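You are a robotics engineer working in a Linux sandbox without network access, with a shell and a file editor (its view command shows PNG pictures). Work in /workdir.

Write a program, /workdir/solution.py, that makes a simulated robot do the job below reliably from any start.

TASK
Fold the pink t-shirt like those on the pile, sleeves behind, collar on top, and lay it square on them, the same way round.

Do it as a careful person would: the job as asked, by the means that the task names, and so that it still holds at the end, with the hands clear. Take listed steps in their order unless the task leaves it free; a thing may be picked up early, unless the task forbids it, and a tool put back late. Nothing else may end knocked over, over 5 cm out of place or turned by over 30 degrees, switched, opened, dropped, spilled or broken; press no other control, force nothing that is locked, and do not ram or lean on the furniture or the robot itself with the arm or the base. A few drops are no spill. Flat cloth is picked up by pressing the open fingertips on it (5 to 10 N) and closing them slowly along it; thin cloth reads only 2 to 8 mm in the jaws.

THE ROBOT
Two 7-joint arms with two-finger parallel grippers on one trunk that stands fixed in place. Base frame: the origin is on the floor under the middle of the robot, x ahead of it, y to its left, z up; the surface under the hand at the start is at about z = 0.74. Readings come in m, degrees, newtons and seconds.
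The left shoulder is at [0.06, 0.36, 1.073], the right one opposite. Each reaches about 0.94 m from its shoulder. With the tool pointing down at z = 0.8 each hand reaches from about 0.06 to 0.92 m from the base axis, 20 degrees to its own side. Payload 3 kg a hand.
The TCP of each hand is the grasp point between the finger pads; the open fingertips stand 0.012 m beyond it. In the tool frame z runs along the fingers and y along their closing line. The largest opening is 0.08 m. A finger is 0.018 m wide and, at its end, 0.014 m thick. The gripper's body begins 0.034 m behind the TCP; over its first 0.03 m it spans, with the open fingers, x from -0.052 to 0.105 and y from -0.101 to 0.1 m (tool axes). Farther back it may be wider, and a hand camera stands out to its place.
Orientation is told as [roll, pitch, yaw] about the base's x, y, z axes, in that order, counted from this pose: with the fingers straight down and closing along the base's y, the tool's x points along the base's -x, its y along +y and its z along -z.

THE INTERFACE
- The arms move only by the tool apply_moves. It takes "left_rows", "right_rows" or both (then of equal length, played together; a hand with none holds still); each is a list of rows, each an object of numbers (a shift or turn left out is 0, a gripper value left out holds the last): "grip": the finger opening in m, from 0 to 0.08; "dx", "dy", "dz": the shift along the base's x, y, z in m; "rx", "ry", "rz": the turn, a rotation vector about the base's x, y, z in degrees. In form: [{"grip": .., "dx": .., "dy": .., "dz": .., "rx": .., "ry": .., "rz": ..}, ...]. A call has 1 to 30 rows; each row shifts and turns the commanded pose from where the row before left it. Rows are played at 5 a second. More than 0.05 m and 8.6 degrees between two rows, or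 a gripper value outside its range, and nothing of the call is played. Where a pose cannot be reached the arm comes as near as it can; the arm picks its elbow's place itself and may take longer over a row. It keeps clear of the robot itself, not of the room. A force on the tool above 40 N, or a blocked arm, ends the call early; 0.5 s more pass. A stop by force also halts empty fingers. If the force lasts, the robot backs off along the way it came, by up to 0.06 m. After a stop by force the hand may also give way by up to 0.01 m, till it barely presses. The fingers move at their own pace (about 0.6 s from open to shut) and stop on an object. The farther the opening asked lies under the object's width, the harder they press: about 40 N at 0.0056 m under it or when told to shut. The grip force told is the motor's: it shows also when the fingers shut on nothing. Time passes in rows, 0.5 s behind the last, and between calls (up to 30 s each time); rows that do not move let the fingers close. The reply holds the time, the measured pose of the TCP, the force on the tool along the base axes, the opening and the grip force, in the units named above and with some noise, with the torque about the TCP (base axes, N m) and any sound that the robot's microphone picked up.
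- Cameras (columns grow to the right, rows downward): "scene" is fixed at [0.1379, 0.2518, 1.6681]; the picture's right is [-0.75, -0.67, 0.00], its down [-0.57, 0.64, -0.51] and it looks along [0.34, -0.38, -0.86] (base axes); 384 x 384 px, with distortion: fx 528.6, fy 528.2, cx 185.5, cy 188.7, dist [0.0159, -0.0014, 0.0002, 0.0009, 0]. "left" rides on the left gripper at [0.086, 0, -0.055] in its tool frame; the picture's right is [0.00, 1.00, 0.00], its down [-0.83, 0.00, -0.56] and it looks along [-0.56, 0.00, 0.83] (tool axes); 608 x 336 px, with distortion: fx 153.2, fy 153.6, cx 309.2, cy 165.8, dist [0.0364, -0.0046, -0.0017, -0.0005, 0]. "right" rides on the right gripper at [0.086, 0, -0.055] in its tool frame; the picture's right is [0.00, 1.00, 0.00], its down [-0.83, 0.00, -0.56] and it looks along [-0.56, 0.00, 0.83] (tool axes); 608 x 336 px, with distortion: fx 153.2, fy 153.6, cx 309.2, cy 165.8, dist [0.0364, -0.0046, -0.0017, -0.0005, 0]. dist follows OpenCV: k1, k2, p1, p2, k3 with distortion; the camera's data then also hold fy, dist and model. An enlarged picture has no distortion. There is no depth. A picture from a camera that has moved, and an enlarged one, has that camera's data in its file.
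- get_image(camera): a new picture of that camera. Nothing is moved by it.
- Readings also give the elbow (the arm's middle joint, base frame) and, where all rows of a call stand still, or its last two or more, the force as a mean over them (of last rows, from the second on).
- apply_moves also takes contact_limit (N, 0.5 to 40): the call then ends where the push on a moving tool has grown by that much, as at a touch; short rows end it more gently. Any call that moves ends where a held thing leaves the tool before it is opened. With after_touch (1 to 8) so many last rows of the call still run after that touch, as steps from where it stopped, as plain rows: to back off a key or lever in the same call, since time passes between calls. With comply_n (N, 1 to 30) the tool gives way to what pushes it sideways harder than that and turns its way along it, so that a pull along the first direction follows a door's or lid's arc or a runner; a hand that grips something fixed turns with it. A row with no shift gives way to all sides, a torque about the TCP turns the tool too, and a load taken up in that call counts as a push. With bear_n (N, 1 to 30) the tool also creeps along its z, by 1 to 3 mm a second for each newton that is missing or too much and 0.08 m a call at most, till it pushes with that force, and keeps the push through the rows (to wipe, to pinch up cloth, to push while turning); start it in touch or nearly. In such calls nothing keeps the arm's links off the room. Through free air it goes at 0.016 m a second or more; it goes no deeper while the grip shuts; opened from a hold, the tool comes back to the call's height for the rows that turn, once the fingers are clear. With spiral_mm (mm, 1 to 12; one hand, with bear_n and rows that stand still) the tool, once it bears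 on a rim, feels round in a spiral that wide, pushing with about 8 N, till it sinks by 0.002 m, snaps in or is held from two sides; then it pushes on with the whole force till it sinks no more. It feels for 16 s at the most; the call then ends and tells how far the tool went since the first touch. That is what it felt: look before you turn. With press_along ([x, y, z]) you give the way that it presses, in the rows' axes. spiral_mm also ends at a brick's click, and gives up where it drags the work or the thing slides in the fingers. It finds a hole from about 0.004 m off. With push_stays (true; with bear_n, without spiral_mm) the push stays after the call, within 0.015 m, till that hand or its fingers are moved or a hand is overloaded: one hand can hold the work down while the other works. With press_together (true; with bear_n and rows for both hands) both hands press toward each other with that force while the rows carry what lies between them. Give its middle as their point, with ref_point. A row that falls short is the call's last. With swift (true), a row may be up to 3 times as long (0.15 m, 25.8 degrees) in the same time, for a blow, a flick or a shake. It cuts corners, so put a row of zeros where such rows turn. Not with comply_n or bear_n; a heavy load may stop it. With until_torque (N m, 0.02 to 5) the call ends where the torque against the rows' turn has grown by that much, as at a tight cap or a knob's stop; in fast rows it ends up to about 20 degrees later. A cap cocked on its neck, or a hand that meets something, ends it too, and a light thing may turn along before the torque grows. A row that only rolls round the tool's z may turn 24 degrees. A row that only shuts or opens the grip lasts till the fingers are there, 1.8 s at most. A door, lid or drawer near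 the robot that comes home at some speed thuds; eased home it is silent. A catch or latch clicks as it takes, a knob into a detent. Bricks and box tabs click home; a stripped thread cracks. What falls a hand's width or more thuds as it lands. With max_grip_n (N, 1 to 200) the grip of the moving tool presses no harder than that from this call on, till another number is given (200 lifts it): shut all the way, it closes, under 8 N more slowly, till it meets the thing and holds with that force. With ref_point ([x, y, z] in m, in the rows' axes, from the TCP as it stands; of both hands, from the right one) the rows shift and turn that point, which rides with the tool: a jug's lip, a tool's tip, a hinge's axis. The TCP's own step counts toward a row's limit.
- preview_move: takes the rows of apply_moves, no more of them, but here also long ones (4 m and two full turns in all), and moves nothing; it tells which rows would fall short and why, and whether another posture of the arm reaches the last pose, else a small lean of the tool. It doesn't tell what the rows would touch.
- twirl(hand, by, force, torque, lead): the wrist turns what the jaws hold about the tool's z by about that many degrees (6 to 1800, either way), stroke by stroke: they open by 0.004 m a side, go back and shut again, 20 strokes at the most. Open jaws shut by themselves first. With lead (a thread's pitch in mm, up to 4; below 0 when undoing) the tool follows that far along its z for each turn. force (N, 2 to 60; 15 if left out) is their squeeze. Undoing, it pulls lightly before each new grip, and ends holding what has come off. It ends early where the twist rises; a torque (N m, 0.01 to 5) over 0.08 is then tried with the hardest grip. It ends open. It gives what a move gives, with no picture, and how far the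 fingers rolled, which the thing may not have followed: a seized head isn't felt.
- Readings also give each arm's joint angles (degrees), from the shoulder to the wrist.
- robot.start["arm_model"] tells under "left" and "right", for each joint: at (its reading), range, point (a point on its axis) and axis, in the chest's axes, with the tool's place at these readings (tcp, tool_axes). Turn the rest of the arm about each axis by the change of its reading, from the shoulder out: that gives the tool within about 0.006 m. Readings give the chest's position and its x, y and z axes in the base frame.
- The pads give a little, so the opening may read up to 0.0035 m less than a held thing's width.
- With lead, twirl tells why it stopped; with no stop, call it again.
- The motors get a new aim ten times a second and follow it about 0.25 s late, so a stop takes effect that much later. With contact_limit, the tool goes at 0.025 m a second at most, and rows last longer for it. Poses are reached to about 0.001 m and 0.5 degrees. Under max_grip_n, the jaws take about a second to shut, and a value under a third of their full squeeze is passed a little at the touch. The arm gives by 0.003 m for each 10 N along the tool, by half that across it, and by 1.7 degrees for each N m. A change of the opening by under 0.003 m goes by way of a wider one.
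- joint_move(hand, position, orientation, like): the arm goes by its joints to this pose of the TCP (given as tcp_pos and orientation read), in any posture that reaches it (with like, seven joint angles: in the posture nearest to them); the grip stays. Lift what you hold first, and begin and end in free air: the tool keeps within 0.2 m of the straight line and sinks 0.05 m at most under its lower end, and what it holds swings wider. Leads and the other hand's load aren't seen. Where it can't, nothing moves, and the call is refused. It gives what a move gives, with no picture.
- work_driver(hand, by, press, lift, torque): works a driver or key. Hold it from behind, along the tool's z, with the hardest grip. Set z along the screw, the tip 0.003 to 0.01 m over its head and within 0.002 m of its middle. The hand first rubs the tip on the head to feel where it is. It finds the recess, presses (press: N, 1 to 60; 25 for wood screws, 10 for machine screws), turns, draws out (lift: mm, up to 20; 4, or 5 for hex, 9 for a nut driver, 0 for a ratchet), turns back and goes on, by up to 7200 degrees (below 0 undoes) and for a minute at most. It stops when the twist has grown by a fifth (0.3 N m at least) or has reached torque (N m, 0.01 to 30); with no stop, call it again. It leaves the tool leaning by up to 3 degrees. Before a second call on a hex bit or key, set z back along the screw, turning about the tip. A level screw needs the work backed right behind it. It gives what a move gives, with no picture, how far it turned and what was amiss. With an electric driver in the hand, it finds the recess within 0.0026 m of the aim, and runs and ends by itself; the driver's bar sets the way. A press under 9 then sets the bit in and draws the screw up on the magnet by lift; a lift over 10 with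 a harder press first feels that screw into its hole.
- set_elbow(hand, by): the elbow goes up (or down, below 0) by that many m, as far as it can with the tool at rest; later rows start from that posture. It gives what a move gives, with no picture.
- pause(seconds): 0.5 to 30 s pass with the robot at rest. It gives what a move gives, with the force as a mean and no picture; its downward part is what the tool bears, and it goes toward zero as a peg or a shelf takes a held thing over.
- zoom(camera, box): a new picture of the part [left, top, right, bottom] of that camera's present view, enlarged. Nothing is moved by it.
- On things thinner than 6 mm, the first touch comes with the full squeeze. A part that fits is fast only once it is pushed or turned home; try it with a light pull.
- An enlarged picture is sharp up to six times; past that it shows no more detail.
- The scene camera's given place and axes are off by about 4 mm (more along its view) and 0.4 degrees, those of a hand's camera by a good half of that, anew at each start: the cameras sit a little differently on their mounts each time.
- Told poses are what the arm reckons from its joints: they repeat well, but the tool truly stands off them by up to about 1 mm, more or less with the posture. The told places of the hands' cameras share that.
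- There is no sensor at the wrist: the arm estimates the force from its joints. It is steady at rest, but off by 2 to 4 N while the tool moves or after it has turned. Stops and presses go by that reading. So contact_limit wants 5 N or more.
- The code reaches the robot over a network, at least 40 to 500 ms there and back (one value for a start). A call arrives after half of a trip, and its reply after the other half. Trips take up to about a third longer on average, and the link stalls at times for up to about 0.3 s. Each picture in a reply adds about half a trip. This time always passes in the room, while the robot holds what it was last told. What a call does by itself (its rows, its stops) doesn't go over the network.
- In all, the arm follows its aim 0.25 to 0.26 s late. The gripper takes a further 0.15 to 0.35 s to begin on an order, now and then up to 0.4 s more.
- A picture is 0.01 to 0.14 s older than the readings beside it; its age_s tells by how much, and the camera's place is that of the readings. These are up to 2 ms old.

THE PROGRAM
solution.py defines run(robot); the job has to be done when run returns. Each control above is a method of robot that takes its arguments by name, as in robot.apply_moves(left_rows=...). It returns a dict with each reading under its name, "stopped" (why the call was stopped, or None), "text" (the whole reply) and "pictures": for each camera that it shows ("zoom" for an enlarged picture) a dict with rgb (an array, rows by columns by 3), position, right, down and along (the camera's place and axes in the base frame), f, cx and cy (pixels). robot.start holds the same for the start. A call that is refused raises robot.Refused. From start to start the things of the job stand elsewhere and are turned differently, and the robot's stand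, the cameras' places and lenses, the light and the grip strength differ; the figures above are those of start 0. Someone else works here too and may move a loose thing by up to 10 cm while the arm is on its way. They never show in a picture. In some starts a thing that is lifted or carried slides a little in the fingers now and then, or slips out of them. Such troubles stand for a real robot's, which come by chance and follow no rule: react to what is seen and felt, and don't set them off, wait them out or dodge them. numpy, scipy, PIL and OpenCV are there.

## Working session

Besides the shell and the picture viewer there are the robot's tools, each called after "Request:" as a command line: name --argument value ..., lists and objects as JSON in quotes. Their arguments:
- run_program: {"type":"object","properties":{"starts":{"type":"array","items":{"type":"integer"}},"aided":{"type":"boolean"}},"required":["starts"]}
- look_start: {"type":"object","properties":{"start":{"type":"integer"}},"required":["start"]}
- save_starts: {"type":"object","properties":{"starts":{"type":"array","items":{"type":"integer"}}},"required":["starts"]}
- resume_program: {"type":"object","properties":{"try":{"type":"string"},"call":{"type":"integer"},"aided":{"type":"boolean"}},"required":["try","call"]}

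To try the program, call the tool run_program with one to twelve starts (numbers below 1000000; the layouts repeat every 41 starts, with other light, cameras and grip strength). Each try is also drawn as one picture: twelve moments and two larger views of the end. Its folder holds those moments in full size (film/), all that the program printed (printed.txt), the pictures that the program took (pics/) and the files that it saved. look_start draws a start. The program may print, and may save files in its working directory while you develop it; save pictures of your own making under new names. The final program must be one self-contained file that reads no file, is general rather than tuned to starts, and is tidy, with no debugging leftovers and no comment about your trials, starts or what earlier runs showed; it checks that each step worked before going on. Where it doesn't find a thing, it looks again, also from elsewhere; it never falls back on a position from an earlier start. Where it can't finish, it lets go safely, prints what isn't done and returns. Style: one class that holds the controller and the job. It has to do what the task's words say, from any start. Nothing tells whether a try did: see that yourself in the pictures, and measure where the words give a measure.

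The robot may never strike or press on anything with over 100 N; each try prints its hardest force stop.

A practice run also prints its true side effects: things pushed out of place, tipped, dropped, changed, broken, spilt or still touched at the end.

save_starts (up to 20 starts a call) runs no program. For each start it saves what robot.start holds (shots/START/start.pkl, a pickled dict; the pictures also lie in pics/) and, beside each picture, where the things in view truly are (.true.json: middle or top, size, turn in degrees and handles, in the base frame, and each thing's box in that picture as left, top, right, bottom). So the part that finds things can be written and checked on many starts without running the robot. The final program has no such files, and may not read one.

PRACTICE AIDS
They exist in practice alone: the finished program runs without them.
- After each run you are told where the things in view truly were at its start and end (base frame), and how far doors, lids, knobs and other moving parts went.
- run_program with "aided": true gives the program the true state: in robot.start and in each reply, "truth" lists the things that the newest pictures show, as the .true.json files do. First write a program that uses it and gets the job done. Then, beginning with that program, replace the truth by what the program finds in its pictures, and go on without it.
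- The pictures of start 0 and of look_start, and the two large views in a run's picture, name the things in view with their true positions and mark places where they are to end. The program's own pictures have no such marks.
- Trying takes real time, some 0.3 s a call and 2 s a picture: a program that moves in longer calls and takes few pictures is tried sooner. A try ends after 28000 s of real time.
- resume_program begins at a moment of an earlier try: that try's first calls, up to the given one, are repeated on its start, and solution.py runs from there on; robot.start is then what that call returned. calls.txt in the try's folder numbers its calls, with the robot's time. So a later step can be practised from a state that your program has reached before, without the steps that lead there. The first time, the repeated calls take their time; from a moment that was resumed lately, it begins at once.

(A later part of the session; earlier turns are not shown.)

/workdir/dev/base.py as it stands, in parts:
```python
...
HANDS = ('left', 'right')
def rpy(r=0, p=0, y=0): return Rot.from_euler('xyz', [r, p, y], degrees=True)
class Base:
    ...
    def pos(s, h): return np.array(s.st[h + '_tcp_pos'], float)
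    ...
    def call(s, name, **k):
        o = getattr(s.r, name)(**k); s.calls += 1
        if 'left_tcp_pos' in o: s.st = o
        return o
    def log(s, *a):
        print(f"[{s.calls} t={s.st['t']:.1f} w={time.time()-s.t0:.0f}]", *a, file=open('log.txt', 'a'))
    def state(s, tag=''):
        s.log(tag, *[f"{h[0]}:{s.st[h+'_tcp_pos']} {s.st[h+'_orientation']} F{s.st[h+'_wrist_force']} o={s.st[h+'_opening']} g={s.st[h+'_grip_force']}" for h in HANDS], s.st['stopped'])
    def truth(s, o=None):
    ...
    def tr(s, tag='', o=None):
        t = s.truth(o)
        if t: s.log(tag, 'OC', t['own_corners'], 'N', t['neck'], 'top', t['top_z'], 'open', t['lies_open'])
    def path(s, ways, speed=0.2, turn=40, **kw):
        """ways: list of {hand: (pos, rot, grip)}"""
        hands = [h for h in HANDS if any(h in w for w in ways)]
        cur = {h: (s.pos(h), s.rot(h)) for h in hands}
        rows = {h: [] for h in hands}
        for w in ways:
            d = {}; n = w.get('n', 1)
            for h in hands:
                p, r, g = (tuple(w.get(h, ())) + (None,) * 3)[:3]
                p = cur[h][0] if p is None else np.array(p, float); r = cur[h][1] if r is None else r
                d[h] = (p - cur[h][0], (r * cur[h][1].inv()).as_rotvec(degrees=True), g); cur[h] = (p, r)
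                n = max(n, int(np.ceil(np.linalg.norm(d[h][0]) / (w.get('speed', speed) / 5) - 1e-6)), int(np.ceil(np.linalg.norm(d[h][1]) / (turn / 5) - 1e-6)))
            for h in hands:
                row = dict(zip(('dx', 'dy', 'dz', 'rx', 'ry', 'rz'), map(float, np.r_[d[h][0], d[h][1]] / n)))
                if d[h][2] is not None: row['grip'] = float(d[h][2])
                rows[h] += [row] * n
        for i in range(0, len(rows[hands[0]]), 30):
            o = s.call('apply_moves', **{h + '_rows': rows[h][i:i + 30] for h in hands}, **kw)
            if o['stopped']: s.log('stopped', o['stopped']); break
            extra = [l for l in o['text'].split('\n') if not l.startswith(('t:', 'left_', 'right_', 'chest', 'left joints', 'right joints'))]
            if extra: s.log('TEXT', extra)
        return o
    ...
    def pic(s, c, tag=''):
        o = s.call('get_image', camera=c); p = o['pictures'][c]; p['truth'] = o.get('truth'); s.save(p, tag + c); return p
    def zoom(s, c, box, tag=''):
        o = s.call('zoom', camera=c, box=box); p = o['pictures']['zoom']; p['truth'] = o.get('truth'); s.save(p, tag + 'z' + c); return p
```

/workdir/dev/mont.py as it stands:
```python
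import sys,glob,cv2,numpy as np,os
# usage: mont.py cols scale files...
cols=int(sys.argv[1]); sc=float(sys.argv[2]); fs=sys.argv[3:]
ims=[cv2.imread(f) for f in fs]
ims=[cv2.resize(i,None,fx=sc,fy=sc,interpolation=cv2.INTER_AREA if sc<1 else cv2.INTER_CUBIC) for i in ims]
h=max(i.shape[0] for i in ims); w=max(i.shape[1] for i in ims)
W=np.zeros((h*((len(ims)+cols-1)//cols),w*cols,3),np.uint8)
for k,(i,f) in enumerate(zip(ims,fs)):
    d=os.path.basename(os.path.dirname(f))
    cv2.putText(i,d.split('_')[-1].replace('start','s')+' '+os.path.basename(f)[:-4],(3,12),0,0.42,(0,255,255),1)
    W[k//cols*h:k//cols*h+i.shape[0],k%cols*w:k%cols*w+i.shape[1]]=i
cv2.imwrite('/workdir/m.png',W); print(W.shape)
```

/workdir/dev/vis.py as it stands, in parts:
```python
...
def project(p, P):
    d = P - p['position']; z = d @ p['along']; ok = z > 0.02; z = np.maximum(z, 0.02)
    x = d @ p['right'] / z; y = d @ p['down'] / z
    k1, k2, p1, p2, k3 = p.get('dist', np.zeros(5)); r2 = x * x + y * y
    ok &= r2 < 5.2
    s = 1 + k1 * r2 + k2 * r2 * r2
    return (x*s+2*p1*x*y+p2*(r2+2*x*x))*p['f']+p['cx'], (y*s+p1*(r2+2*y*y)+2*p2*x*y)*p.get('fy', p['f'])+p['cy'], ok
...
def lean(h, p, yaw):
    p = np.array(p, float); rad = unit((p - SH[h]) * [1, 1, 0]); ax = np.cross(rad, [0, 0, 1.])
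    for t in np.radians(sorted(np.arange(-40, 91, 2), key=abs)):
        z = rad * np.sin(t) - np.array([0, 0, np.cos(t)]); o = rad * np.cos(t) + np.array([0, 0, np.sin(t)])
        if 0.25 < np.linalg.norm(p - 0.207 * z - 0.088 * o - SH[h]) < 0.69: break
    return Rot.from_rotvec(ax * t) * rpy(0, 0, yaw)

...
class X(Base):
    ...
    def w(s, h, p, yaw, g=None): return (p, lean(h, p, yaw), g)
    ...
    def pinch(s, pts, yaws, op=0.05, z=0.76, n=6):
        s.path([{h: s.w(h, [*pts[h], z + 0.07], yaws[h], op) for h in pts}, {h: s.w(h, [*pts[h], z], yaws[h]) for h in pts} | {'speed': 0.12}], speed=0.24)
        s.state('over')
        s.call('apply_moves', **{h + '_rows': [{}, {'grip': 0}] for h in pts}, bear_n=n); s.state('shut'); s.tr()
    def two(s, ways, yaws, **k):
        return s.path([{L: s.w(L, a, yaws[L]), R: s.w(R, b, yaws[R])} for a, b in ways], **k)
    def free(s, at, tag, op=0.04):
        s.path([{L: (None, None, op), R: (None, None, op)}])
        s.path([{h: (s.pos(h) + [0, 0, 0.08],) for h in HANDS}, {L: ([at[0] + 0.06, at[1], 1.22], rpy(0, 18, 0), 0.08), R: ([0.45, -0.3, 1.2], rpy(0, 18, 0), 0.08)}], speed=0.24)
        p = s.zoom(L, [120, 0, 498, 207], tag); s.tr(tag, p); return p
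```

```bash
cd /workdir; d=$(ls -d runs/* | tail -1); tail -n +4 $d/log.txt; python3 dev/mont.py 2 1.3 $d/v0[2-5]*.png
```

```text
[4 t=82.8 w=67] shut l:[0.316, 0.4552, 0.7563] [-7.7, 9.0, -20.4] F[0.6, 1.3, 6.6] o=0.0065 g=15.9 r:[0.5054, 0.0735, 0.7549] [0.0, -0.2, 75.0] F[-1.3, 2.3, 6.2] o=0.004 g=6.9 None
[4 t=82.8 w=67]  OC [[0.3, -0.032, 0.742], [0.466, 0.184, 0.755], [0.291, 0.469, 0.75], [0.512, 0.056, 0.743]] N [0.519, 0.326, 0.745] top 0.773 open 0.56
[5 t=88.3 w=138] up l:[0.7409, 0.3488, 1.2487] [6.2, 0.2, -89.8] F[0.2, -1.1, -0.6] o=0.0062 g=14.7 r:[0.7395, -0.0514, 1.2484] [-18.4, -7.9, 90.9] F[-2.5, 0.4, 0.0] o=0.004 g=7.5 None
[5 t=88.3 w=138]  OC [[0.757, 0.011, 0.868], [0.753, 0.338, 0.91], [0.747, 0.376, 1.24], [0.75, -0.067, 1.238]] N [0.8, 0.153, 1.12] top 1.257 open 0.2
[6 t=89.4 w=151] span 0.420 l:[0.7402, 0.3604, 1.2505] [6.1, 0.1, -90.2] F[-1.7, -2.1, -1.2] o=0.0062 g=15.0 r:[0.7399, -0.059, 1.2497] [-16.8, -7.4, 91.6] F[-1.9, 1.7, -0.5] o=0.004 g=6.6 None
[6 t=89.4 w=151]  OC [[0.748, 0.014, 0.874], [0.741, 0.338, 0.915], [0.746, 0.387, 1.241], [0.751, -0.075, 1.239]] N [0.796, 0.155, 1.132] top 1.258 open 0.19
[7 t=90.4 w=164] span 0.440 l:[0.7401, 0.3698, 1.2495] [6.0, 0.0, -90.3] F[0.2, -2.8, -0.3] o=0.0062 g=14.2 r:[0.7399, -0.0705, 1.2502] [-16.7, -6.9, 91.1] F[-1.4, 2.8, -1.4] o=0.004 g=7.5 None
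[7 t=90.4 w=164]  OC [[0.741, 0.012, 0.881], [0.741, 0.332, 0.917], [0.746, 0.396, 1.24], [0.75, -0.087, 1.239]] N [0.802, 0.153, 1.149] top 1.257 open 0.18
[8 t=91.5 w=172] span 0.460 l:[0.7394, 0.3798, 1.2497] [6.0, 0.0, -89.7] F[0.6, -2.5, -1.2] o=0.0062 g=14.4 r:[0.7401, -0.0788, 1.2496] [-16.7, -6.9, 90.6] F[-1.7, 2.3, -0.8] o=0.004 g=7.1 None
[8 t=91.5 w=172]  OC [[0.733, 0.013, 0.89], [0.738, 0.329, 0.923], [0.745, 0.406, 1.24], [0.749, -0.096, 1.238]] N [0.78, 0.155, 1.155] top 1.258 open 0.15
[9 t=92.5 w=177] span 0.480 l:[0.7401, 0.3893, 1.2505] [6.0, 0.4, -90.2] F[0.2, -5.0, -1.0] o=0.0062 g=14.9 r:[0.7399, -0.0899, 1.2499] [-14.8, -5.8, 91.0] F[-1.0, 4.1, -0.2] o=0.004 g=7.4 None
[9 t=92.5 w=177]  OC [[0.732, 0.013, 0.903], [0.742, 0.326, 0.931], [0.746, 0.416, 1.241], [0.745, -0.108, 1.238]] N [0.78, 0.153, 1.174] top 1.258 open 0.16
[13 t=102.6 w=264] flat OC [[0.667, 0.011, 0.742], [0.643, 0.342, 0.742], [0.354, 0.411, 0.755], [0.352, -0.085, 0.746]] N [0.442, 0.162, 0.746] top 0.777 open 0.66
(866, 1580, 3)
```

View /workdir/m.png

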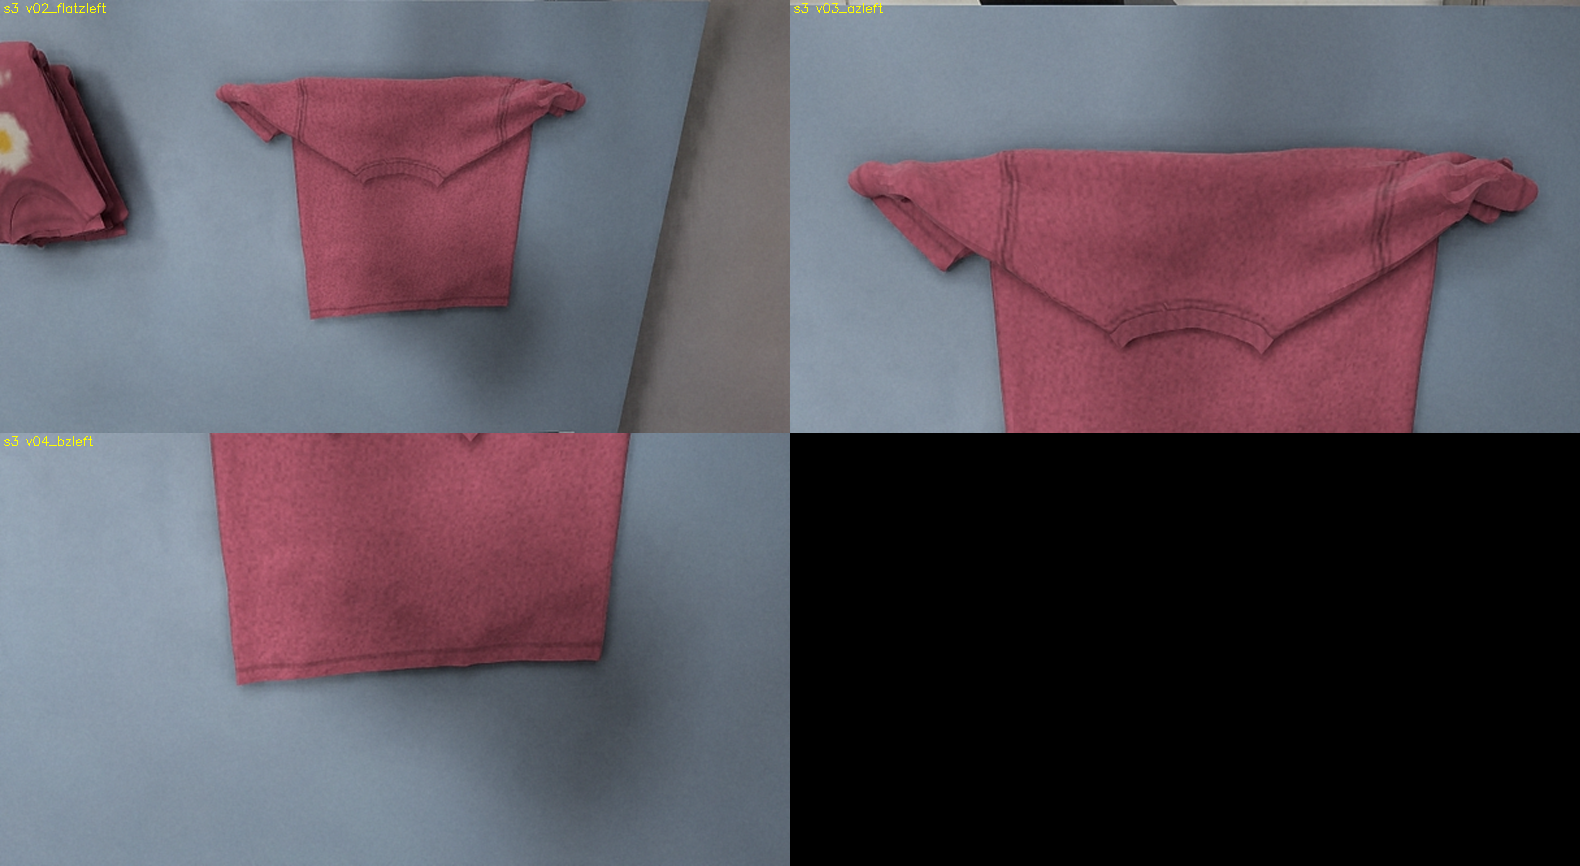

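```bash
cd /workdir; tail -5 runs/007_start3/calls.txt; cat > dev/e4.py <<'EOF'
def run(robot):
    s = X(robot); s.st = robot.pause(seconds=0.5); s.state(); s.tr()
    oc = np.array([[0.667, 0.011], [0.643, 0.342]])
    a = oc[1] + [-0.014, -0.02]; b = oc[0] + [-0.016, 0.02]; Y = {L: -90, R: 90}
    s.pinch({L: a, R: b}, {L: -86, R: 94}, z=0.756, op=0.035)
    yl, yr = 0.30, 0.004
    s.two([([x, yl, z], [x, yr, z]) for x, z in [(0.64, 0.85), (0.64, 1.15), (0.78, 1.28)]], Y); s.state('up'); s.tr()
    s.two([([x, yl, z], [x, yr, z]) for x, z in [(0.86, 1.25), (0.8, 1.14), (0.42, 0.8), (0.35, 0.762)]], Y); s.state('laid')
    s.free([0.57, 0.15], 'flat')
    s.zoom(L, [210, 0, 410, 110], 'a'); s.zoom(L, [210, 90, 410, 200], 'b')
EOF
cat dev/base.py dev/vis.py dev/e4.py > solution.py
```

```text
44 98.9 s apply_moves
45 102.6 s apply_moves
46 102.9 s zoom
47 103.4 s zoom
48 103.9 s zoom
```

Request:
resume_program --try "007_start3" --call 48 --aided true

```text
start 3: the program ran to its end; ended at 129 s after 10 calls; force stops 0; side effects: none; picture: runs/008_start3/film.png
truly, at the start (base frame, m): pink t-shirt middle [0.455, 0.027, 0.765], its own corners (two of the hem, then the upper outer ends) [[0.372, 0.051, 0.742], [0.444, -0.004, 0.754], [0.462, 0.129, 0.741], [0.419, -0.039, 0.741]], the middle of its top edge [0.544, 0.092, 0.743], 19% lying open; folded pink t-shirt middle [0.422, -0.373, 0.792], turned -82.0 degrees; folded pink t-shirt middle [0.428, -0.374, 0.771], turned -80.0 degrees; folded pink t-shirt middle [0.433, -0.367, 0.75], turned -83.0 degrees
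truly, at the end (base frame, m): pink t-shirt middle [0.562, 0.175, 0.745], its own corners (two of the hem, then the upper outer ends) [[0.34, -0.008, 0.76], [0.322, 0.307, 0.761], [0.648, 0.421, 0.745], [0.653, 0.006, 0.743]], the middle of its top edge [0.782, 0.179, 0.742], 88% lying open; folded pink t-shirt middle [0.422, -0.373, 0.792], turned -82.0 degrees; folded pink t-shirt middle [0.428, -0.374, 0.771], turned -80.0 degrees
```

```bash
cd /workdir; d=$(ls -d runs/* | tail -1); tail -n +3 $d/log.txt; cat > dev/o.py <<'EOF'
import sys,pickle,numpy as np,cv2
exec(open('/workdir/dev/base.py').read()); exec(open('/workdir/dev/vis.py').read())
x0,x1,y0,y1,res=map(float,sys.argv[1:6]); ims=[]
for f in sys.argv[6:]:
    z=0.745
    if '@' in f: f,z=f.split('@'); z=float(z)
    p=pickle.load(open(f,'rb')); X_,Y_=np.meshgrid(np.arange(x1,x0,-res),np.arange(y1,y0,-res),indexing='ij')
    u,v,ok=project(p,np.dstack([X_,Y_,X_*0+z])); im=cv2.remap(p['rgb'],u.astype('f4'),v.astype('f4'),cv2.INTER_CUBIC)[...,::-1].copy()
    for x in np.arange(0,1.2,.05):
        for y in np.arange(-.8,.8,.05):
            cv2.drawMarker(im,(round((y1-y)/res),round((x1-x)/res)),(0,255,255),0,5 if round(x*20)%2+round(y*20)%2==0 else 1)
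    for x in np.arange(0,1.2,.1): cv2.putText(im,f'{x:.1f}',(0,round((x1-x)/res)),0,.4,(0,255,255))
    for y in np.arange(-.8,.8,.1): cv2.putText(im,f'{y:.1f}',(round((y1-y)/res),10),0,.4,(0,255,255))
    cv2.putText(im,f.split('/')[-1][:-4],(30,im.shape[0]-5),0,.4,(255,255,255))
    ims.append(im)
c=min(len(ims),max(1,1900//ims[0].shape[1]))
while len(ims)%c: ims.append(ims[0]*0)
cv2.imwrite('/workdir/m.png',np.vstack([np.hstack(ims[i:i+c]) for i in range(0,len(ims),c)]))
EOF
python3 dev/o.py 0.25 0.9 -0.2 0.5 0.0008 $d/v01*.pkl
```

```text
[1 t=109.3 w=8] over l:[0.6285, 0.3226, 0.7561] [0.0, 0.1, -86.1] F[0.8, -1.1, -0.3] o=0.0347 g=0.1 r:[0.6502, 0.0311, 0.7563] [-0.1, 0.2, 94.1] F[-1.0, -0.4, 0.2] o=0.035 g=0.0 None
[2 t=111.3 w=22] shut l:[0.6292, 0.3225, 0.7543] [0.0, 0.0, -86.1] F[0.2, -1.4, 6.1] o=0.0031 g=26.8 r:[0.6508, 0.0315, 0.7554] [-0.2, 0.1, 94.1] F[-2.1, -1.1, 5.9] o=0.0028 g=26.7 None
[2 t=111.3 w=22]  OC [[0.653, 0.011, 0.748], [0.629, 0.338, 0.749], [0.367, 0.41, 0.754], [0.36, -0.084, 0.745]] N [0.455, 0.162, 0.747] top 0.776 open 0.66
[3 t=115.5 w=49] up l:[0.779, 0.2999, 1.2773] [17.8, -1.4, -90.2] F[0.6, -1.2, -2.2] o=0.0028 g=26.6 r:[0.7797, 0.0034, 1.277] [-34.4, -15.9, 95.3] F[-2.2, 1.2, -1.4] o=0.0028 g=27.1 None
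[3 t=115.5 w=49]  OC [[0.785, -0.015, 1.268], [0.781, 0.316, 1.272], [0.826, 0.367, 0.909], [0.833, -0.034, 0.909]] N [0.852, 0.159, 0.818] top 1.282 open 0.16
[4 t=121.2 w=94] laid l:[0.3504, 0.3001, 0.7613] [-7.8, 1.7, -90.0] F[-0.2, -1.9, -0.1] o=0.0028 g=26.9 r:[0.3502, 0.0037, 0.7614] [-0.4, 0.0, 89.6] F[-0.1, 0.8, -0.4] o=0.0028 g=26.7 None
[7 t=127.2 w=114] flat OC [[0.34, -0.008, 0.76], [0.322, 0.307, 0.761], [0.648, 0.421, 0.745], [0.653, 0.006, 0.743]] N [0.782, 0.179, 0.742] top 0.768 open 0.88
```

View /workdir/m.png

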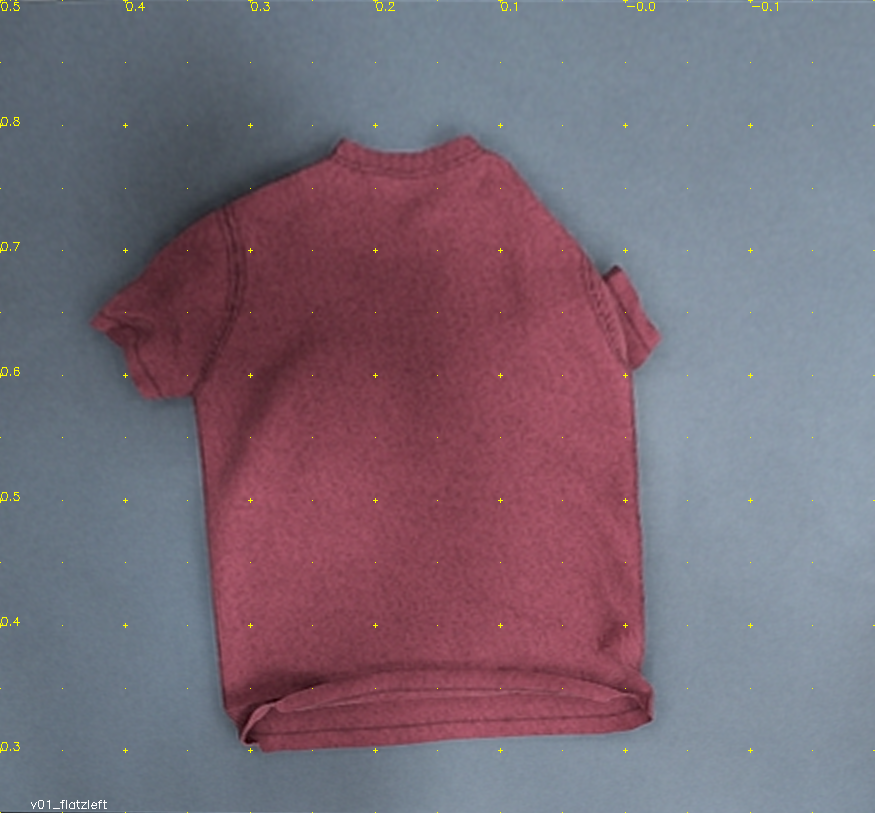

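```bash
cd /workdir; cat >> dev/vis.py <<'EOF'
def dirv(a): return np.array([np.cos(np.radians(a)), np.sin(np.radians(a))])
def ang(v): return np.degrees(np.arctan2(v[1], v[0]))
class Y(X):
    def bar(s, c, z, a, span, roll=0, g=None, **k):
        """both hands on a line at angle a; roll>0 points the fingers toward a+90 (the near side)"""
        e = dirv(a); w = dict(k)
        for h, sg, yaw in ((L, 1, a - 180), (R, -1, a)):
            p = np.r_[np.array(c) + sg * span / 2 * e, z]
            w[h] = (p, Rot.from_rotvec(np.r_[e, 0] * np.radians(roll)) * lean(h, p, yaw), g)
        return w
    def tension(s, a):
        return (np.array(s.st['right_wrist_force'][:2]) - s.st['left_wrist_force'][:2]) @ dirv(a)
    def look(s, at, tag):
        s.path([{h: (s.pos(h) + [0, 0, 0.06],) for h in HANDS}, {L: ([at[0] + 0.06, at[1], 1.22], rpy(0, 18, 0), 0.08), R: ([0.45, -0.25, 1.15], rpy(0, 0, 60), 0.08)}], speed=0.24)
        p = s.zoom(L, [120, 0, 498, 207], tag); s.tr(tag, p); return p
EOF
cat > dev/e5.py <<'EOF'
def run(robot):
    s = Y(robot); s.st = robot.pause(seconds=0.5)
    s.path([{L: ([0.4, 0.42, 0.86],), R: ([0.36, -0.13, 0.88],)}])
    s.pinch({L: [0.496, 0.066], R: [0.282, -0.005]}, {L: -110, R: 90}, z=0.756, op=0.04)
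    a = 80; sp = 0.29
    s.path([s.bar([0.4, 0.05], 0.9, 45, 0.26), s.bar([0.42, 0.1], 1.15, a, sp), s.bar([0.4, 0.1], 1.28, a, sp)]); s.state('up'); s.pic('left'); s.tr()
    for k in range(6):
        sp += 0.015; s.path([s.bar([0.4, 0.1], 1.28, a, sp)]); s.log(sp, s.tension(a)); s.tr()
        if s.tension(a) > 6: break
    sp -= 0.015; n = dirv(a - 90); end = np.array([0.72, 0.06])
    s.path([s.bar(end - d * n, z, a, sp, r) for d, z, r in [(0.45, 1.25, 0), (0.42, 1.15, 0), (0.1, 0.82, 15), (0.04, 0.775, 25), (0, 0.765, 25)]]); s.state('laid')
    s.path([s.bar(end, 0.765, a, sp, 25, 0.016), s.bar(end + 0.03 * n, 0.767, a, sp, 25, speed=0.08)]); s.state('rel')
    s.look([0.52, 0.15], 'flat')
EOF
cat dev/base.py dev/vis.py dev/e5.py > solution.py
```

```text
(no output)
```

Request:
resume_program --try "004_start3" --call 32 --aided true

```text
start 3: the program ran to its end; ended at 102 s after 16 calls; force stops 0; side effects: none; picture: runs/009_start3/film.png
truly, at the start (base frame, m): pink t-shirt middle [0.455, 0.027, 0.765], its own corners (two of the hem, then the upper outer ends) [[0.372, 0.051, 0.742], [0.444, -0.004, 0.754], [0.462, 0.129, 0.741], [0.419, -0.039, 0.741]], the middle of its top edge [0.544, 0.092, 0.743], 19% lying open; folded pink t-shirt middle [0.422, -0.373, 0.792], turned -82.0 degrees; folded pink t-shirt middle [0.428, -0.374, 0.771], turned -80.0 degrees; folded pink t-shirt middle [0.433, -0.367, 0.75], turned -83.0 degrees
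truly, at the end (base frame, m): pink t-shirt middle [0.402, 0.143, 0.748], its own corners (two of the hem, then the upper outer ends) [[0.399, -0.16, 0.742], [0.418, 0.161, 0.757], [0.269, 0.39, 0.742], [0.535, 0.118, 0.752]], the middle of its top edge [0.519, 0.277, 0.742], 57% lying open; folded pink t-shirt middle [0.422, -0.373, 0.792], turned -82.0 degrees; folded pink t-shirt middle [0.428, -0.374, 0.771], turned -80.0 degrees; folded pink t-shirt middle [0.433, -0.367, 0.75], turned -83.0 degrees
```

```bash
cd /workdir; d=$(ls -d runs/* | tail -1); cat $d/log.txt; tail -1 $d/calls.txt; python3 dev/o.py 0.2 0.85 -0.2 0.5 0.001 $d/v*flat*.pkl
```

```text
[2 t=77.5 w=10] over l:[0.4955, 0.0656, 0.7561] [0.4, 0.2, -109.8] F[0.7, -1.8, 0.9] o=0.04 g=0.0 r:[0.2816, -0.0047, 0.7565] [-0.3, 0.0, 89.9] F[-1.2, 0.3, 0.4] o=0.04 g=0.1 None
[3 t=83.5 w=49] shut l:[0.4962, 0.0656, 0.7545] [0.3, 0.2, -109.9] F[-1.7, -0.7, 7.2] o=0.0047 g=8.7 r:[0.2817, -0.0046, 0.7527] [-0.3, -0.1, 89.9] F[-1.1, 0.3, 5.8] o=0.004 g=26.7 None
[3 t=83.5 w=49]  OC [[0.281, -0.028, 0.748], [0.461, 0.183, 0.755], [0.295, 0.471, 0.741], [0.493, 0.054, 0.745]] N [0.52, 0.323, 0.743] top 0.777 open 0.56
[4 t=85.9 w=68] stopped stopped in row 8 (left hand): the arm was blocked; the commanded pose is now the measured one
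[4 t=85.9 w=68] up l:[0.4873, 0.1493, 0.9176] [0.4, -0.1, -132.3] F[-0.9, -2.0, 0.1] o=0.0047 g=8.2 r:[0.3144, -0.0427, 0.9204] [0.0, -0.2, 48.0] F[-0.9, 0.4, 1.0] o=0.0037 g=27.5 stopped in row 8 (left hand): the arm was blocked; the commanded pose is now the measured one
[5 t=85.9 w=72]  OC [[0.298, -0.06, 0.915], [0.423, 0.178, 0.75], [0.268, 0.395, 0.742], [0.48, 0.14, 0.909]] N [0.518, 0.289, 0.742] top 0.93 open 0.45
[6 t=87.5 w=82] stopped stopped in row 2 (left hand): the arm was blocked; the commanded pose is now the measured one
[6 t=87.5 w=82] 0.305 3.3022004621102465
[6 t=87.5 w=82]  OC [[0.298, -0.06, 0.916], [0.418, 0.176, 0.75], [0.268, 0.395, 0.742], [0.477, 0.137, 0.912]] N [0.518, 0.288, 0.742] top 0.932 open 0.45
[7 t=88.5 w=91] stopped stopped in row 2 (left hand): the arm was blocked (forearm on something outside); the commanded pose is now the measured one
[7 t=88.5 w=91] 0.32 4.333154113253714
[7 t=88.5 w=91]  OC [[0.299, -0.061, 0.918], [0.417, 0.173, 0.75], [0.268, 0.394, 0.742], [0.476, 0.137, 0.915]] N [0.518, 0.284, 0.742] top 0.934 open 0.45
[8 t=89.5 w=98] stopped stopped in row 2 (left hand): the arm was blocked; the commanded pose is now the measured one
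[8 t=89.5 w=98] 0.335 3.307668169539303
[8 t=89.5 w=98]  OC [[0.298, -0.061, 0.919], [0.416, 0.172, 0.75], [0.268, 0.394, 0.742], [0.477, 0.137, 0.916]] N [0.519, 0.283, 0.742] top 0.934 open 0.45
[9 t=90.6 w=106] stopped stopped in row 2 (left hand): the arm was blocked; the commanded pose is now the measured one
[9 t=90.6 w=106] 0.35000000000000003 5.254210726498089
[9 t=90.6 w=106]  OC [[0.298, -0.061, 0.92], [0.416, 0.171, 0.75], [0.268, 0.393, 0.742], [0.476, 0.137, 0.917]] N [0.519, 0.283, 0.742] top 0.935 open 0.45
[10 t=91.6 w=114] stopped stopped in row 2 (left hand): the arm was blocked; the commanded pose is now the measured one
[10 t=91.6 w=114] 0.36500000000000005 2.914225916074181
[10 t=91.6 w=114]  OC [[0.298, -0.061, 0.921], [0.415, 0.168, 0.75], [0.269, 0.392, 0.742], [0.475, 0.136, 0.918]] N [0.519, 0.281, 0.742] top 0.937 open 0.45
[11 t=92.7 w=120] stopped stopped in row 2 (left hand): the arm was blocked; the commanded pose is now the measured one
[11 t=92.7 w=120] 0.38000000000000006 3.64378868614517
[11 t=92.7 w=120]  OC [[0.298, -0.061, 0.922], [0.414, 0.167, 0.749], [0.269, 0.391, 0.742], [0.474, 0.136, 0.919]] N [0.519, 0.28, 0.742] top 0.937 open 0.44
[12 t=93.7 w=128] stopped stopped in row 2 (left hand): the arm was blocked (forearm on something outside); the commanded pose is now the measured one
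[12 t=93.7 w=128] laid l:[0.4804, 0.1448, 0.9294] [0.8, 0.0, -132.6] F[-0.4, -3.9, -0.1] o=0.0047 g=8.2 r:[0.3126, -0.0447, 0.9284] [0.4, -0.1, 49.1] F[-2.4, 0.8, 1.9] o=0.0037 g=26.5 stopped in row 2 (left hand): the arm was blocked (forearm on something outside); the commanded pose is now the measured one
[13 t=97.2 w=147] TEXT ['left hand out of reach, approached as far as the arm can: row 11 (row 11: joint 1, 2 at its end (1 is at the shoulder); short by 0.008 m and 1.0 degrees)', 'the left forearm leant on something, up to 16 N', 'stops so far: 8']
[13 t=97.2 w=147] rel l:[0.7462, 0.2379, 0.7683] [-24.2, -0.1, -100.7] F[0.4, -3.1, -0.2] o=0.0164 g=0.0 r:[0.6898, -0.1193, 0.764] [24.7, 0.0, 80.4] F[-0.3, -0.3, 1.3] o=0.0158 g=0.1 None
[14 t=101.2 w=152] TEXT ['stops so far: 8']
[15 t=101.2 w=153] flat OC [[0.399, -0.16, 0.742], [0.418, 0.161, 0.757], [0.269, 0.39, 0.742], [0.535, 0.118, 0.752]] N [0.519, 0.277, 0.742] top 0.788 open 0.57
48 101.5 s zoom
```

View /workdir/m.png

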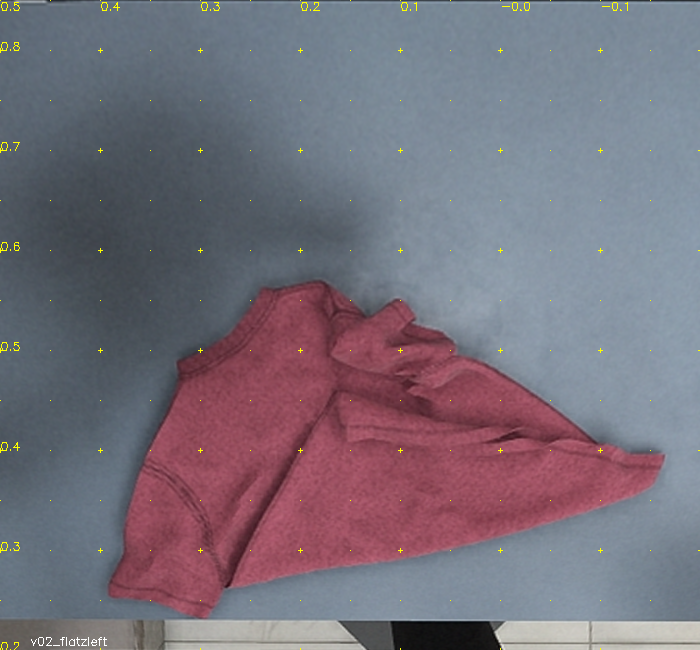

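```bash
cd /workdir; cat > dev/e6.py <<'EOF'
def run(robot):
    s = Y(robot)
    def el(tag): s.log(tag, 'L', s.st['left_elbow'], [round(q) for q in s.st['left_joint angles']], 'R', s.st['right_elbow'], [round(q) for q in s.st['right_joint angles']])
    el('start')
    o = s.call('set_elbow', hand='left', by=0.3); el('set'); s.log(o['text'][-300:])
    s.path([{L: ([0.45, 0.36, 0.9],), R: ([0.4, -0.13, 0.9],)}]); el('out')
    o = s.call('set_elbow', hand='left', by=0.3); el('set')
    o = s.call('set_elbow', hand='right', by=0.3); el('set')
    for c, z, a, sp, r in [([0.5, 0.1], 0.9, 90, 0.35, 0), ([0.42, 0.1], 1.28, 90, 0.35, 0), ([0.72, 0.06], 0.87, 80, 0.35, 25), ([0.55, 0.1], 0.9, 50, 0.4, 0), ([0.55, 0.1], 0.9, 150, 0.4, 0), ([0.55, 0.1], 0.9, 150, 0.19, 0),([0.55, 0.1], 0.9, 60, 0.19, 0),
            ([0.8, 0.1], 1.28, 90, 0.35, 0), ([0.4, 0.15], 0.87, 90, 0.35, -25), ([0.6, -0.35], 1.1, 90, 0.19, 0), ([0.35, -0.35], 0.9, 90, 0.19, -25), ([0.5, 0.1], 0.9, 90, 0.35, 0)]:
        s.path([s.bar(c, z, a, sp, r)]); el((c, z, a, sp, r))
    for c in ([0.45, 0.0], [0.45, 0.15], [0.6, 0.0], [0.6, 0.15]):
      for sp in (0.19, 0.3, 0.42):
        s.path([s.bar(c, 0.9, 100, sp)]); res = []
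        for sg in (-1, 1):
            rows = {L: [], R: []}; prev = s.bar(c, 0.9, 100, sp)
            for k in range(1, 13):
                w = s.bar(c, 0.9, 100 + sg * 10 * k, sp)
                for h in HANDS: rows[h].append(dict(zip(('dx', 'dy', 'dz', 'rx', 'ry', 'rz'), map(float, np.r_[w[h][0] - prev[h][0], (w[h][1] * prev[h][1].inv()).as_rotvec(degrees=True)]))))
                prev = w
            o = robot.preview_move(left_rows=rows[L], right_rows=rows[R]); s.log(c, sp, sg, o['text'][:230].replace('\n', '|'))
    s.log(list(o))
EOF
cat dev/base.py dev/vis.py dev/e6.py > solution.py
```

```text
(no output)
```

Request:
resume_program --try "004_start3" --call 32

```text
start 3: the program ran to its end; ended at 151 s after 52 calls; force stops 0; side effects: none; picture: runs/010_start3/film.png
truly, at the start (base frame, m): pink t-shirt middle [0.455, 0.027, 0.765], its own corners (two of the hem, then the upper outer ends) [[0.372, 0.051, 0.742], [0.444, -0.004, 0.754], [0.462, 0.129, 0.741], [0.419, -0.039, 0.741]], the middle of its top edge [0.544, 0.092, 0.743], 19% lying open; folded pink t-shirt middle [0.422, -0.373, 0.792], turned -82.0 degrees; folded pink t-shirt middle [0.428, -0.374, 0.771], turned -80.0 degrees; folded pink t-shirt middle [0.433, -0.367, 0.75], turned -83.0 degrees
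truly, at the end (base frame, m): pink t-shirt middle [0.363, 0.232, 0.747], its own corners (two of the hem, then the upper outer ends) [[0.282, -0.025, 0.742], [0.453, 0.186, 0.759], [0.295, 0.471, 0.741], [0.507, 0.048, 0.741]], the middle of its top edge [0.519, 0.324, 0.742], 58% lying open; folded pink t-shirt middle [0.422, -0.373, 0.792], turned -82.0 degrees
```

```bash
cd /workdir; d=$(ls -d runs/* | tail -1); cat $d/log.txt
```

```text
[0 t=70.2 w=0] start L [0.0821, 0.0909, 1.257] [103, 54, -87, 174, 88, 54, -159] R [0.0621, -0.325, 1.3981] [22, -11, 22, 171, 13, 20, -58]
[1 t=71.3 w=1] set L [0.085, 0.101, 1.2711] [103, 51, -88, 174, 87, 51, -159] R [0.0621, -0.325, 1.3981] [22, -11, 22, 171, 13, 20, -58]
[1 t=71.3 w=1] 
right_wrist_torque: [0.1, -0.08, -0.04]
right_opening: 0.0499
right_grip_force: 0.1
right_joint angles: [22.3, -11.0, 22.4, 170.7, 13.1, 20.0, -58.0]
right_elbow: [0.0621, -0.325, 1.3981]
chest position: [0.0001, -0.0002, 1.073]
chest axes: [[1.0, 0.0, 0.0], [0.0, 1.0, 0.0001], [0.0, -0.0001, 1.0]]
[2 t=73.1 w=3] out L [0.0899, 0.096, 1.263] [102, 54, -95, 152, 67, 62, -136] R [0.1009, -0.3209, 1.3949] [15, -5, 19, 154, 4, 31, -59]
[3 t=75.2 w=5] set L [0.0972, 0.2848, 1.389] [124, 15, -119, 157, 24, 33, -108] R [0.1009, -0.3209, 1.3949] [16, -5, 19, 154, 4, 31, -59]
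[4 t=76.3 w=6] set L [0.0972, 0.2848, 1.389] [124, 15, -119, 157, 25, 33, -108] R [0.1009, -0.3209, 1.3949] [16, -5, 19, 154, 4, 31, -59]
[5 t=78.0 w=8] ([0.5, 0.1], 0.9, 90, 0.35, 0) L [0.1491, 0.3669, 1.3871] [111, -4, -101, 147, -8, 32, -74] R [0.1899, -0.2989, 1.366] [15, 12, 18, 132, -6, 37, -53]
[6 t=81.2 w=10] ([0.42, 0.1], 1.28, 90, 0.35, 0) L [-0.029, 0.2041, 1.3459] [135, 44, -144, 118, 24, 100, -104] R [0.0319, -0.3411, 1.3979] [16, -18, 18, 106, 6, 91, -56]
[7 t=86.0 w=15] ([0.72, 0.06], 0.87, 80, 0.35, 25) L [0.367, 0.2589, 1.1221] [29, 71, -45, 44, 38, 101, -101] R [0.3488, -0.288, 1.2061] [11, 52, 11, 69, 4, 83, -62]
[8 t=89.0 w=18] ([0.55, 0.1], 0.9, 50, 0.4, 0) L [0.2449, 0.1899, 1.2811] [58, 41, -54, 107, 41, 54, -146] R [0.1442, -0.296, 1.382] [27, 4, 13, 142, -2, 33, -8]
[9 t=92.4 w=20] ([0.55, 0.1], 0.9, 150, 0.4, 0) L [-0.0461, 0.1579, 1.3068] [138, 45, -102, 159, 61, 53, -45] R [0.335, -0.2569, 1.2161] [15, 50, 20, 70, -18, 62, -114]
[10 t=94.2 w=22] ([0.55, 0.1], 0.9, 150, 0.19, 0) L [0.0561, 0.1539, 1.3261] [115, 35, -84, 141, 51, 48, -38] R [0.3011, -0.2488, 1.2639] [18, 40, 22, 88, -18, 55, -104]
[11 t=100.5 w=28] ([0.55, 0.1], 0.9, 60, 0.19, 0) L [0.224, 0.312, 1.351] [15, 17, 4, 124, -2, 40, -100] R [0.2261, -0.2759, 1.3411] [16, 21, 24, 120, -13, 41, -11]
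[12 t=103.9 w=31] ([0.8, 0.1], 1.28, 90, 0.35, 0) L [0.2588, 0.3349, 1.3309] [8, 23, -2, 64, 1, 69, -84] R [0.2801, -0.3039, 1.3079] [6, 30, 23, 60, -14, 59, -64]
[13 t=109.3 w=37] ([0.4, 0.15], 0.87, 90, 0.35, -25) L [0.115, 0.404, 1.3921] [49, -7, -58, 160, -126, 2, 26] R [0.1662, -0.2899, 1.3738] [17, 9, 26, 145, -72, 22, 19]
[14 t=113.5 w=41] ([0.6, -0.35], 1.1, 90, 0.19, 0) L [0.2108, 0.134, 1.2542] [64, 43, -25, 61, 20, 58, -49] R [0.133, -0.373, 1.391] [4, -2, -13, 116, 0, 65, -98]
[15 t=117.1 w=45] TEXT ["right hand out of reach, approached as far as the arm can: row 9 (row 9: the arm would meet the robot's body; short by 0.022 m and 1.0 degrees)"]
[15 t=117.1 w=45] ([0.35, -0.35], 0.9, 90, 0.19, -25) L [0.0567, 0.11, 1.2841] [102, 38, -38, 105, -4, 35, -15] R [-0.0661, -0.4951, 1.3419] [24, -39, -61, 174, -58, 28, -72]
[16 t=120.8 w=49] ([0.5, 0.1], 0.9, 90, 0.35, 0) L [0.1438, 0.3382, 1.388] [65, 1, -54, 147, 2, 32, -81] R [0.1439, -0.2301, 1.3599] [80, 16, -46, 132, 19, 38, -70]
[17 t=122.6 w=51] [0.45, 0.0] 0.19 -1 left hand would fall short: row 11 (row 11: the arm would meet the other arm; short by 0.013 m and 8.0 degrees; another posture of the arm reaches the last pose)|right hand would fall short: row 11 (row 11: the arm would meet the 
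[17 t=122.6 w=53] [0.45, 0.0] 0.19 1 left hand would fall short: row 9 (row 9: the arm would meet the other arm; short by 0.013 m and 8.0 degrees; no clear posture reaches the last pose from here)|right hand would fall short: row 9 (row 9: the arm would meet the othe
[18 t=124.5 w=54] [0.45, 0.0] 0.3 -1 every row is in reach
[18 t=124.5 w=55] [0.45, 0.0] 0.3 1 every row is in reach
[19 t=126.3 w=57] [0.45, 0.0] 0.42 -1 every row is in reach
[19 t=126.3 w=58] [0.45, 0.0] 0.42 1 every row is in reach
[20 t=129.2 w=62] [0.45, 0.15] 0.19 -1 left hand would fall short: row 11 (row 11: the arm would meet the other arm; short by 0.013 m and 8.0 degrees; another posture of the arm reaches the last pose)|right hand would fall short: row 11 (row 11: the arm would meet the 
[20 t=129.2 w=63] [0.45, 0.15] 0.19 1 every row is in reach
[21 t=131.0 w=65] [0.45, 0.15] 0.3 -1 every row is in reach
[21 t=131.0 w=66] [0.45, 0.15] 0.3 1 left hand would fall short: row 10 (row 10: the arm would meet the other arm; short by 0.016 m and 6.0 degrees; no clear posture reaches the last pose from here; it does with the tool turned by [-23.0, -19.0, 0.0] degrees about th
[22 t=132.8 w=68] [0.45, 0.15] 0.42 -1 every row is in reach
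[22 t=132.8 w=69] [0.45, 0.15] 0.42 1 left hand would fall short: row 11, 12 (row 11: the arm would meet the other arm; short by 0.007 m and 2.0 degrees; no clear posture reaches the last pose from here; it does with the tool turned by [-11.0, -10.0, 0.0] degrees abou
[23 t=137.9 w=75] [0.6, 0.0] 0.19 -1 left hand would fall short: row 10 (row 10: the arm would meet the other arm; short by 0.013 m and 8.0 degrees; no clear posture reaches the last pose from here; it does with the tool turned by [-28.0, 10.0, 0.0] degrees about the
[23 t=137.9 w=76] [0.6, 0.0] 0.19 1 left hand would fall short: row 7 (row 7: the arm would meet the other arm; short by 0.005 m and 3.0 degrees; no clear posture reaches the last pose from here)|right hand would fall short: row 7 (row 7: the arm would meet the othe
[24 t=140.5 w=79] [0.6, 0.0] 0.3 -1 every row is in reach
[24 t=140.5 w=81] [0.6, 0.0] 0.3 1 left hand would fall short: row 11 (row 11: the arm would meet the other arm; short by 0.02 m and 8.0 degrees; no clear posture reaches the last pose from here; it does with the tool turned by [-23.0, -19.0, 0.0] degrees about the
[25 t=142.3 w=82] [0.6, 0.0] 0.42 -1 every row is in reach
[25 t=142.3 w=84] [0.6, 0.0] 0.42 1 every row is in reach
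[26 t=146.7 w=88] [0.6, 0.15] 0.19 -1 left hand would fall short: row 9 (row 9: the arm would meet the other arm; short by 0.005 m and 3.0 degrees; no clear posture reaches the last pose from here; it does with the tool turned by [-14.0, -6.0, 0.0] degrees about the b
[26 t=146.7 w=90] [0.6, 0.15] 0.19 1 left hand would fall short: row 8 (row 8: the arm would meet the other arm; short by 0.013 m and 8.0 degrees; no clear posture reaches the last pose from here; it does with the tool turned by [-30.0, 3.0, 0.0] degrees about the ba
[27 t=148.6 w=92] [0.6, 0.15] 0.3 -1 every row is in reach
[27 t=148.6 w=93] [0.6, 0.15] 0.3 1 left hand would fall short: row 9 (row 9: the arm would meet the other arm; short by 0.021 m and 8.0 degrees; no clear posture reaches the last pose from here; it does with the tool turned by [-23.0, -19.0, 0.0] degrees about the 
[28 t=150.5 w=96] [0.6, 0.15] 0.42 -1 every row is in reach
[28 t=150.5 w=98] [0.6, 0.15] 0.42 1 left hand would fall short: row 10, 11, 12 (row 10: the arm would meet the other arm; short by 0.028 m and 8.0 degrees; no clear posture reaches the last pose from here; it does with the tool turned by [-11.0, -10.0, 0.0] degrees 
[28 t=150.5 w=98] ['stopped', 'text', 'left hand would fall short', 'right hand would fall short', 'pictures']
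```

```bash
cd /workdir; python3 - <<'EOF'
s=open('dev/e5.py').read()
s=s.replace("    s.pinch({L: [0.496","    s.call('joint_move', hand=L, position=[0.5, 0.25, 0.95], orientation=[0, 0, -90], like=[12, 0, 0, 140, 0, 40, -78]); s.log(s.st['left_joint angles'])\n    s.pinch({L: [0.496")
s=s.replace("[0.4, 0.1], 1.28","[0.42, 0.1], 1.28").replace("[0.72, 0.06]","[0.76, 0.05]").replace("a = 80","a = 75").replace("(0.45, 1.25, 0), (0.42, 1.15, 0)","(0.43, 1.24, 0), (0.39, 1.15, 0)").replace("s.pic('left'); ","")
open('dev/e5.py','w').write(s)
s=open('dev/base.py').read()
s=s.replace("""{s.st[h+'_tcp_pos']} {s.st[h+'_orientation']} F{s.st[h+'_wrist_force']}""","""{np.round(s.st[h+'_tcp_pos'],3).tolist()} {[round(v) for v in s.st[h+'_orientation']]} q13={[round(v) for v in s.st[h+'_joint angles'][0:3:2]]} F{[round(v) for v in s.st[h+'_wrist_force']]}""").replace("s.log('stopped', o['stopped']); break","s.log('stopped', o['stopped']); assert 'blocked' not in o['stopped']; break")
open('dev/base.py','w').write(s)
EOF
cat dev/base.py dev/vis.py dev/e5.py > solution.py
```

```text
(no output)
```

Request:
resume_program --try "004_start3" --call 32 --aided true

```text
start 3: the program ran to its end; ended at 101 s after 14 calls; force stops 1, the hardest at 40 N; side effects: none; picture: runs/011_start3/film.png
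truly, at the start (base frame, m): pink t-shirt middle [0.455, 0.027, 0.765], its own corners (two of the hem, then the upper outer ends) [[0.372, 0.051, 0.742], [0.444, -0.004, 0.754], [0.462, 0.129, 0.741], [0.419, -0.039, 0.741]], the middle of its top edge [0.544, 0.092, 0.743], 19% lying open; folded pink t-shirt middle [0.422, -0.373, 0.792], turned -82.0 degrees; folded pink t-shirt middle [0.428, -0.374, 0.771], turned -80.0 degrees; folded pink t-shirt middle [0.433, -0.367, 0.75], turned -83.0 degrees
truly, at the end (base frame, m): pink t-shirt middle [0.565, 0.134, 0.746], its own corners (two of the hem, then the upper outer ends) [[0.707, -0.122, 0.742], [0.47, 0.033, 0.742], [0.302, 0.231, 0.741], [0.787, 0.215, 0.752]], the middle of its top edge [0.556, 0.342, 0.743], 77% lying open; folded pink t-shirt middle [0.422, -0.373, 0.792], turned -82.0 degrees; folded pink t-shirt middle [0.428, -0.374, 0.771], turned -80.0 degrees; folded pink t-shirt middle [0.433, -0.367, 0.75], turned -83.0 degrees
```

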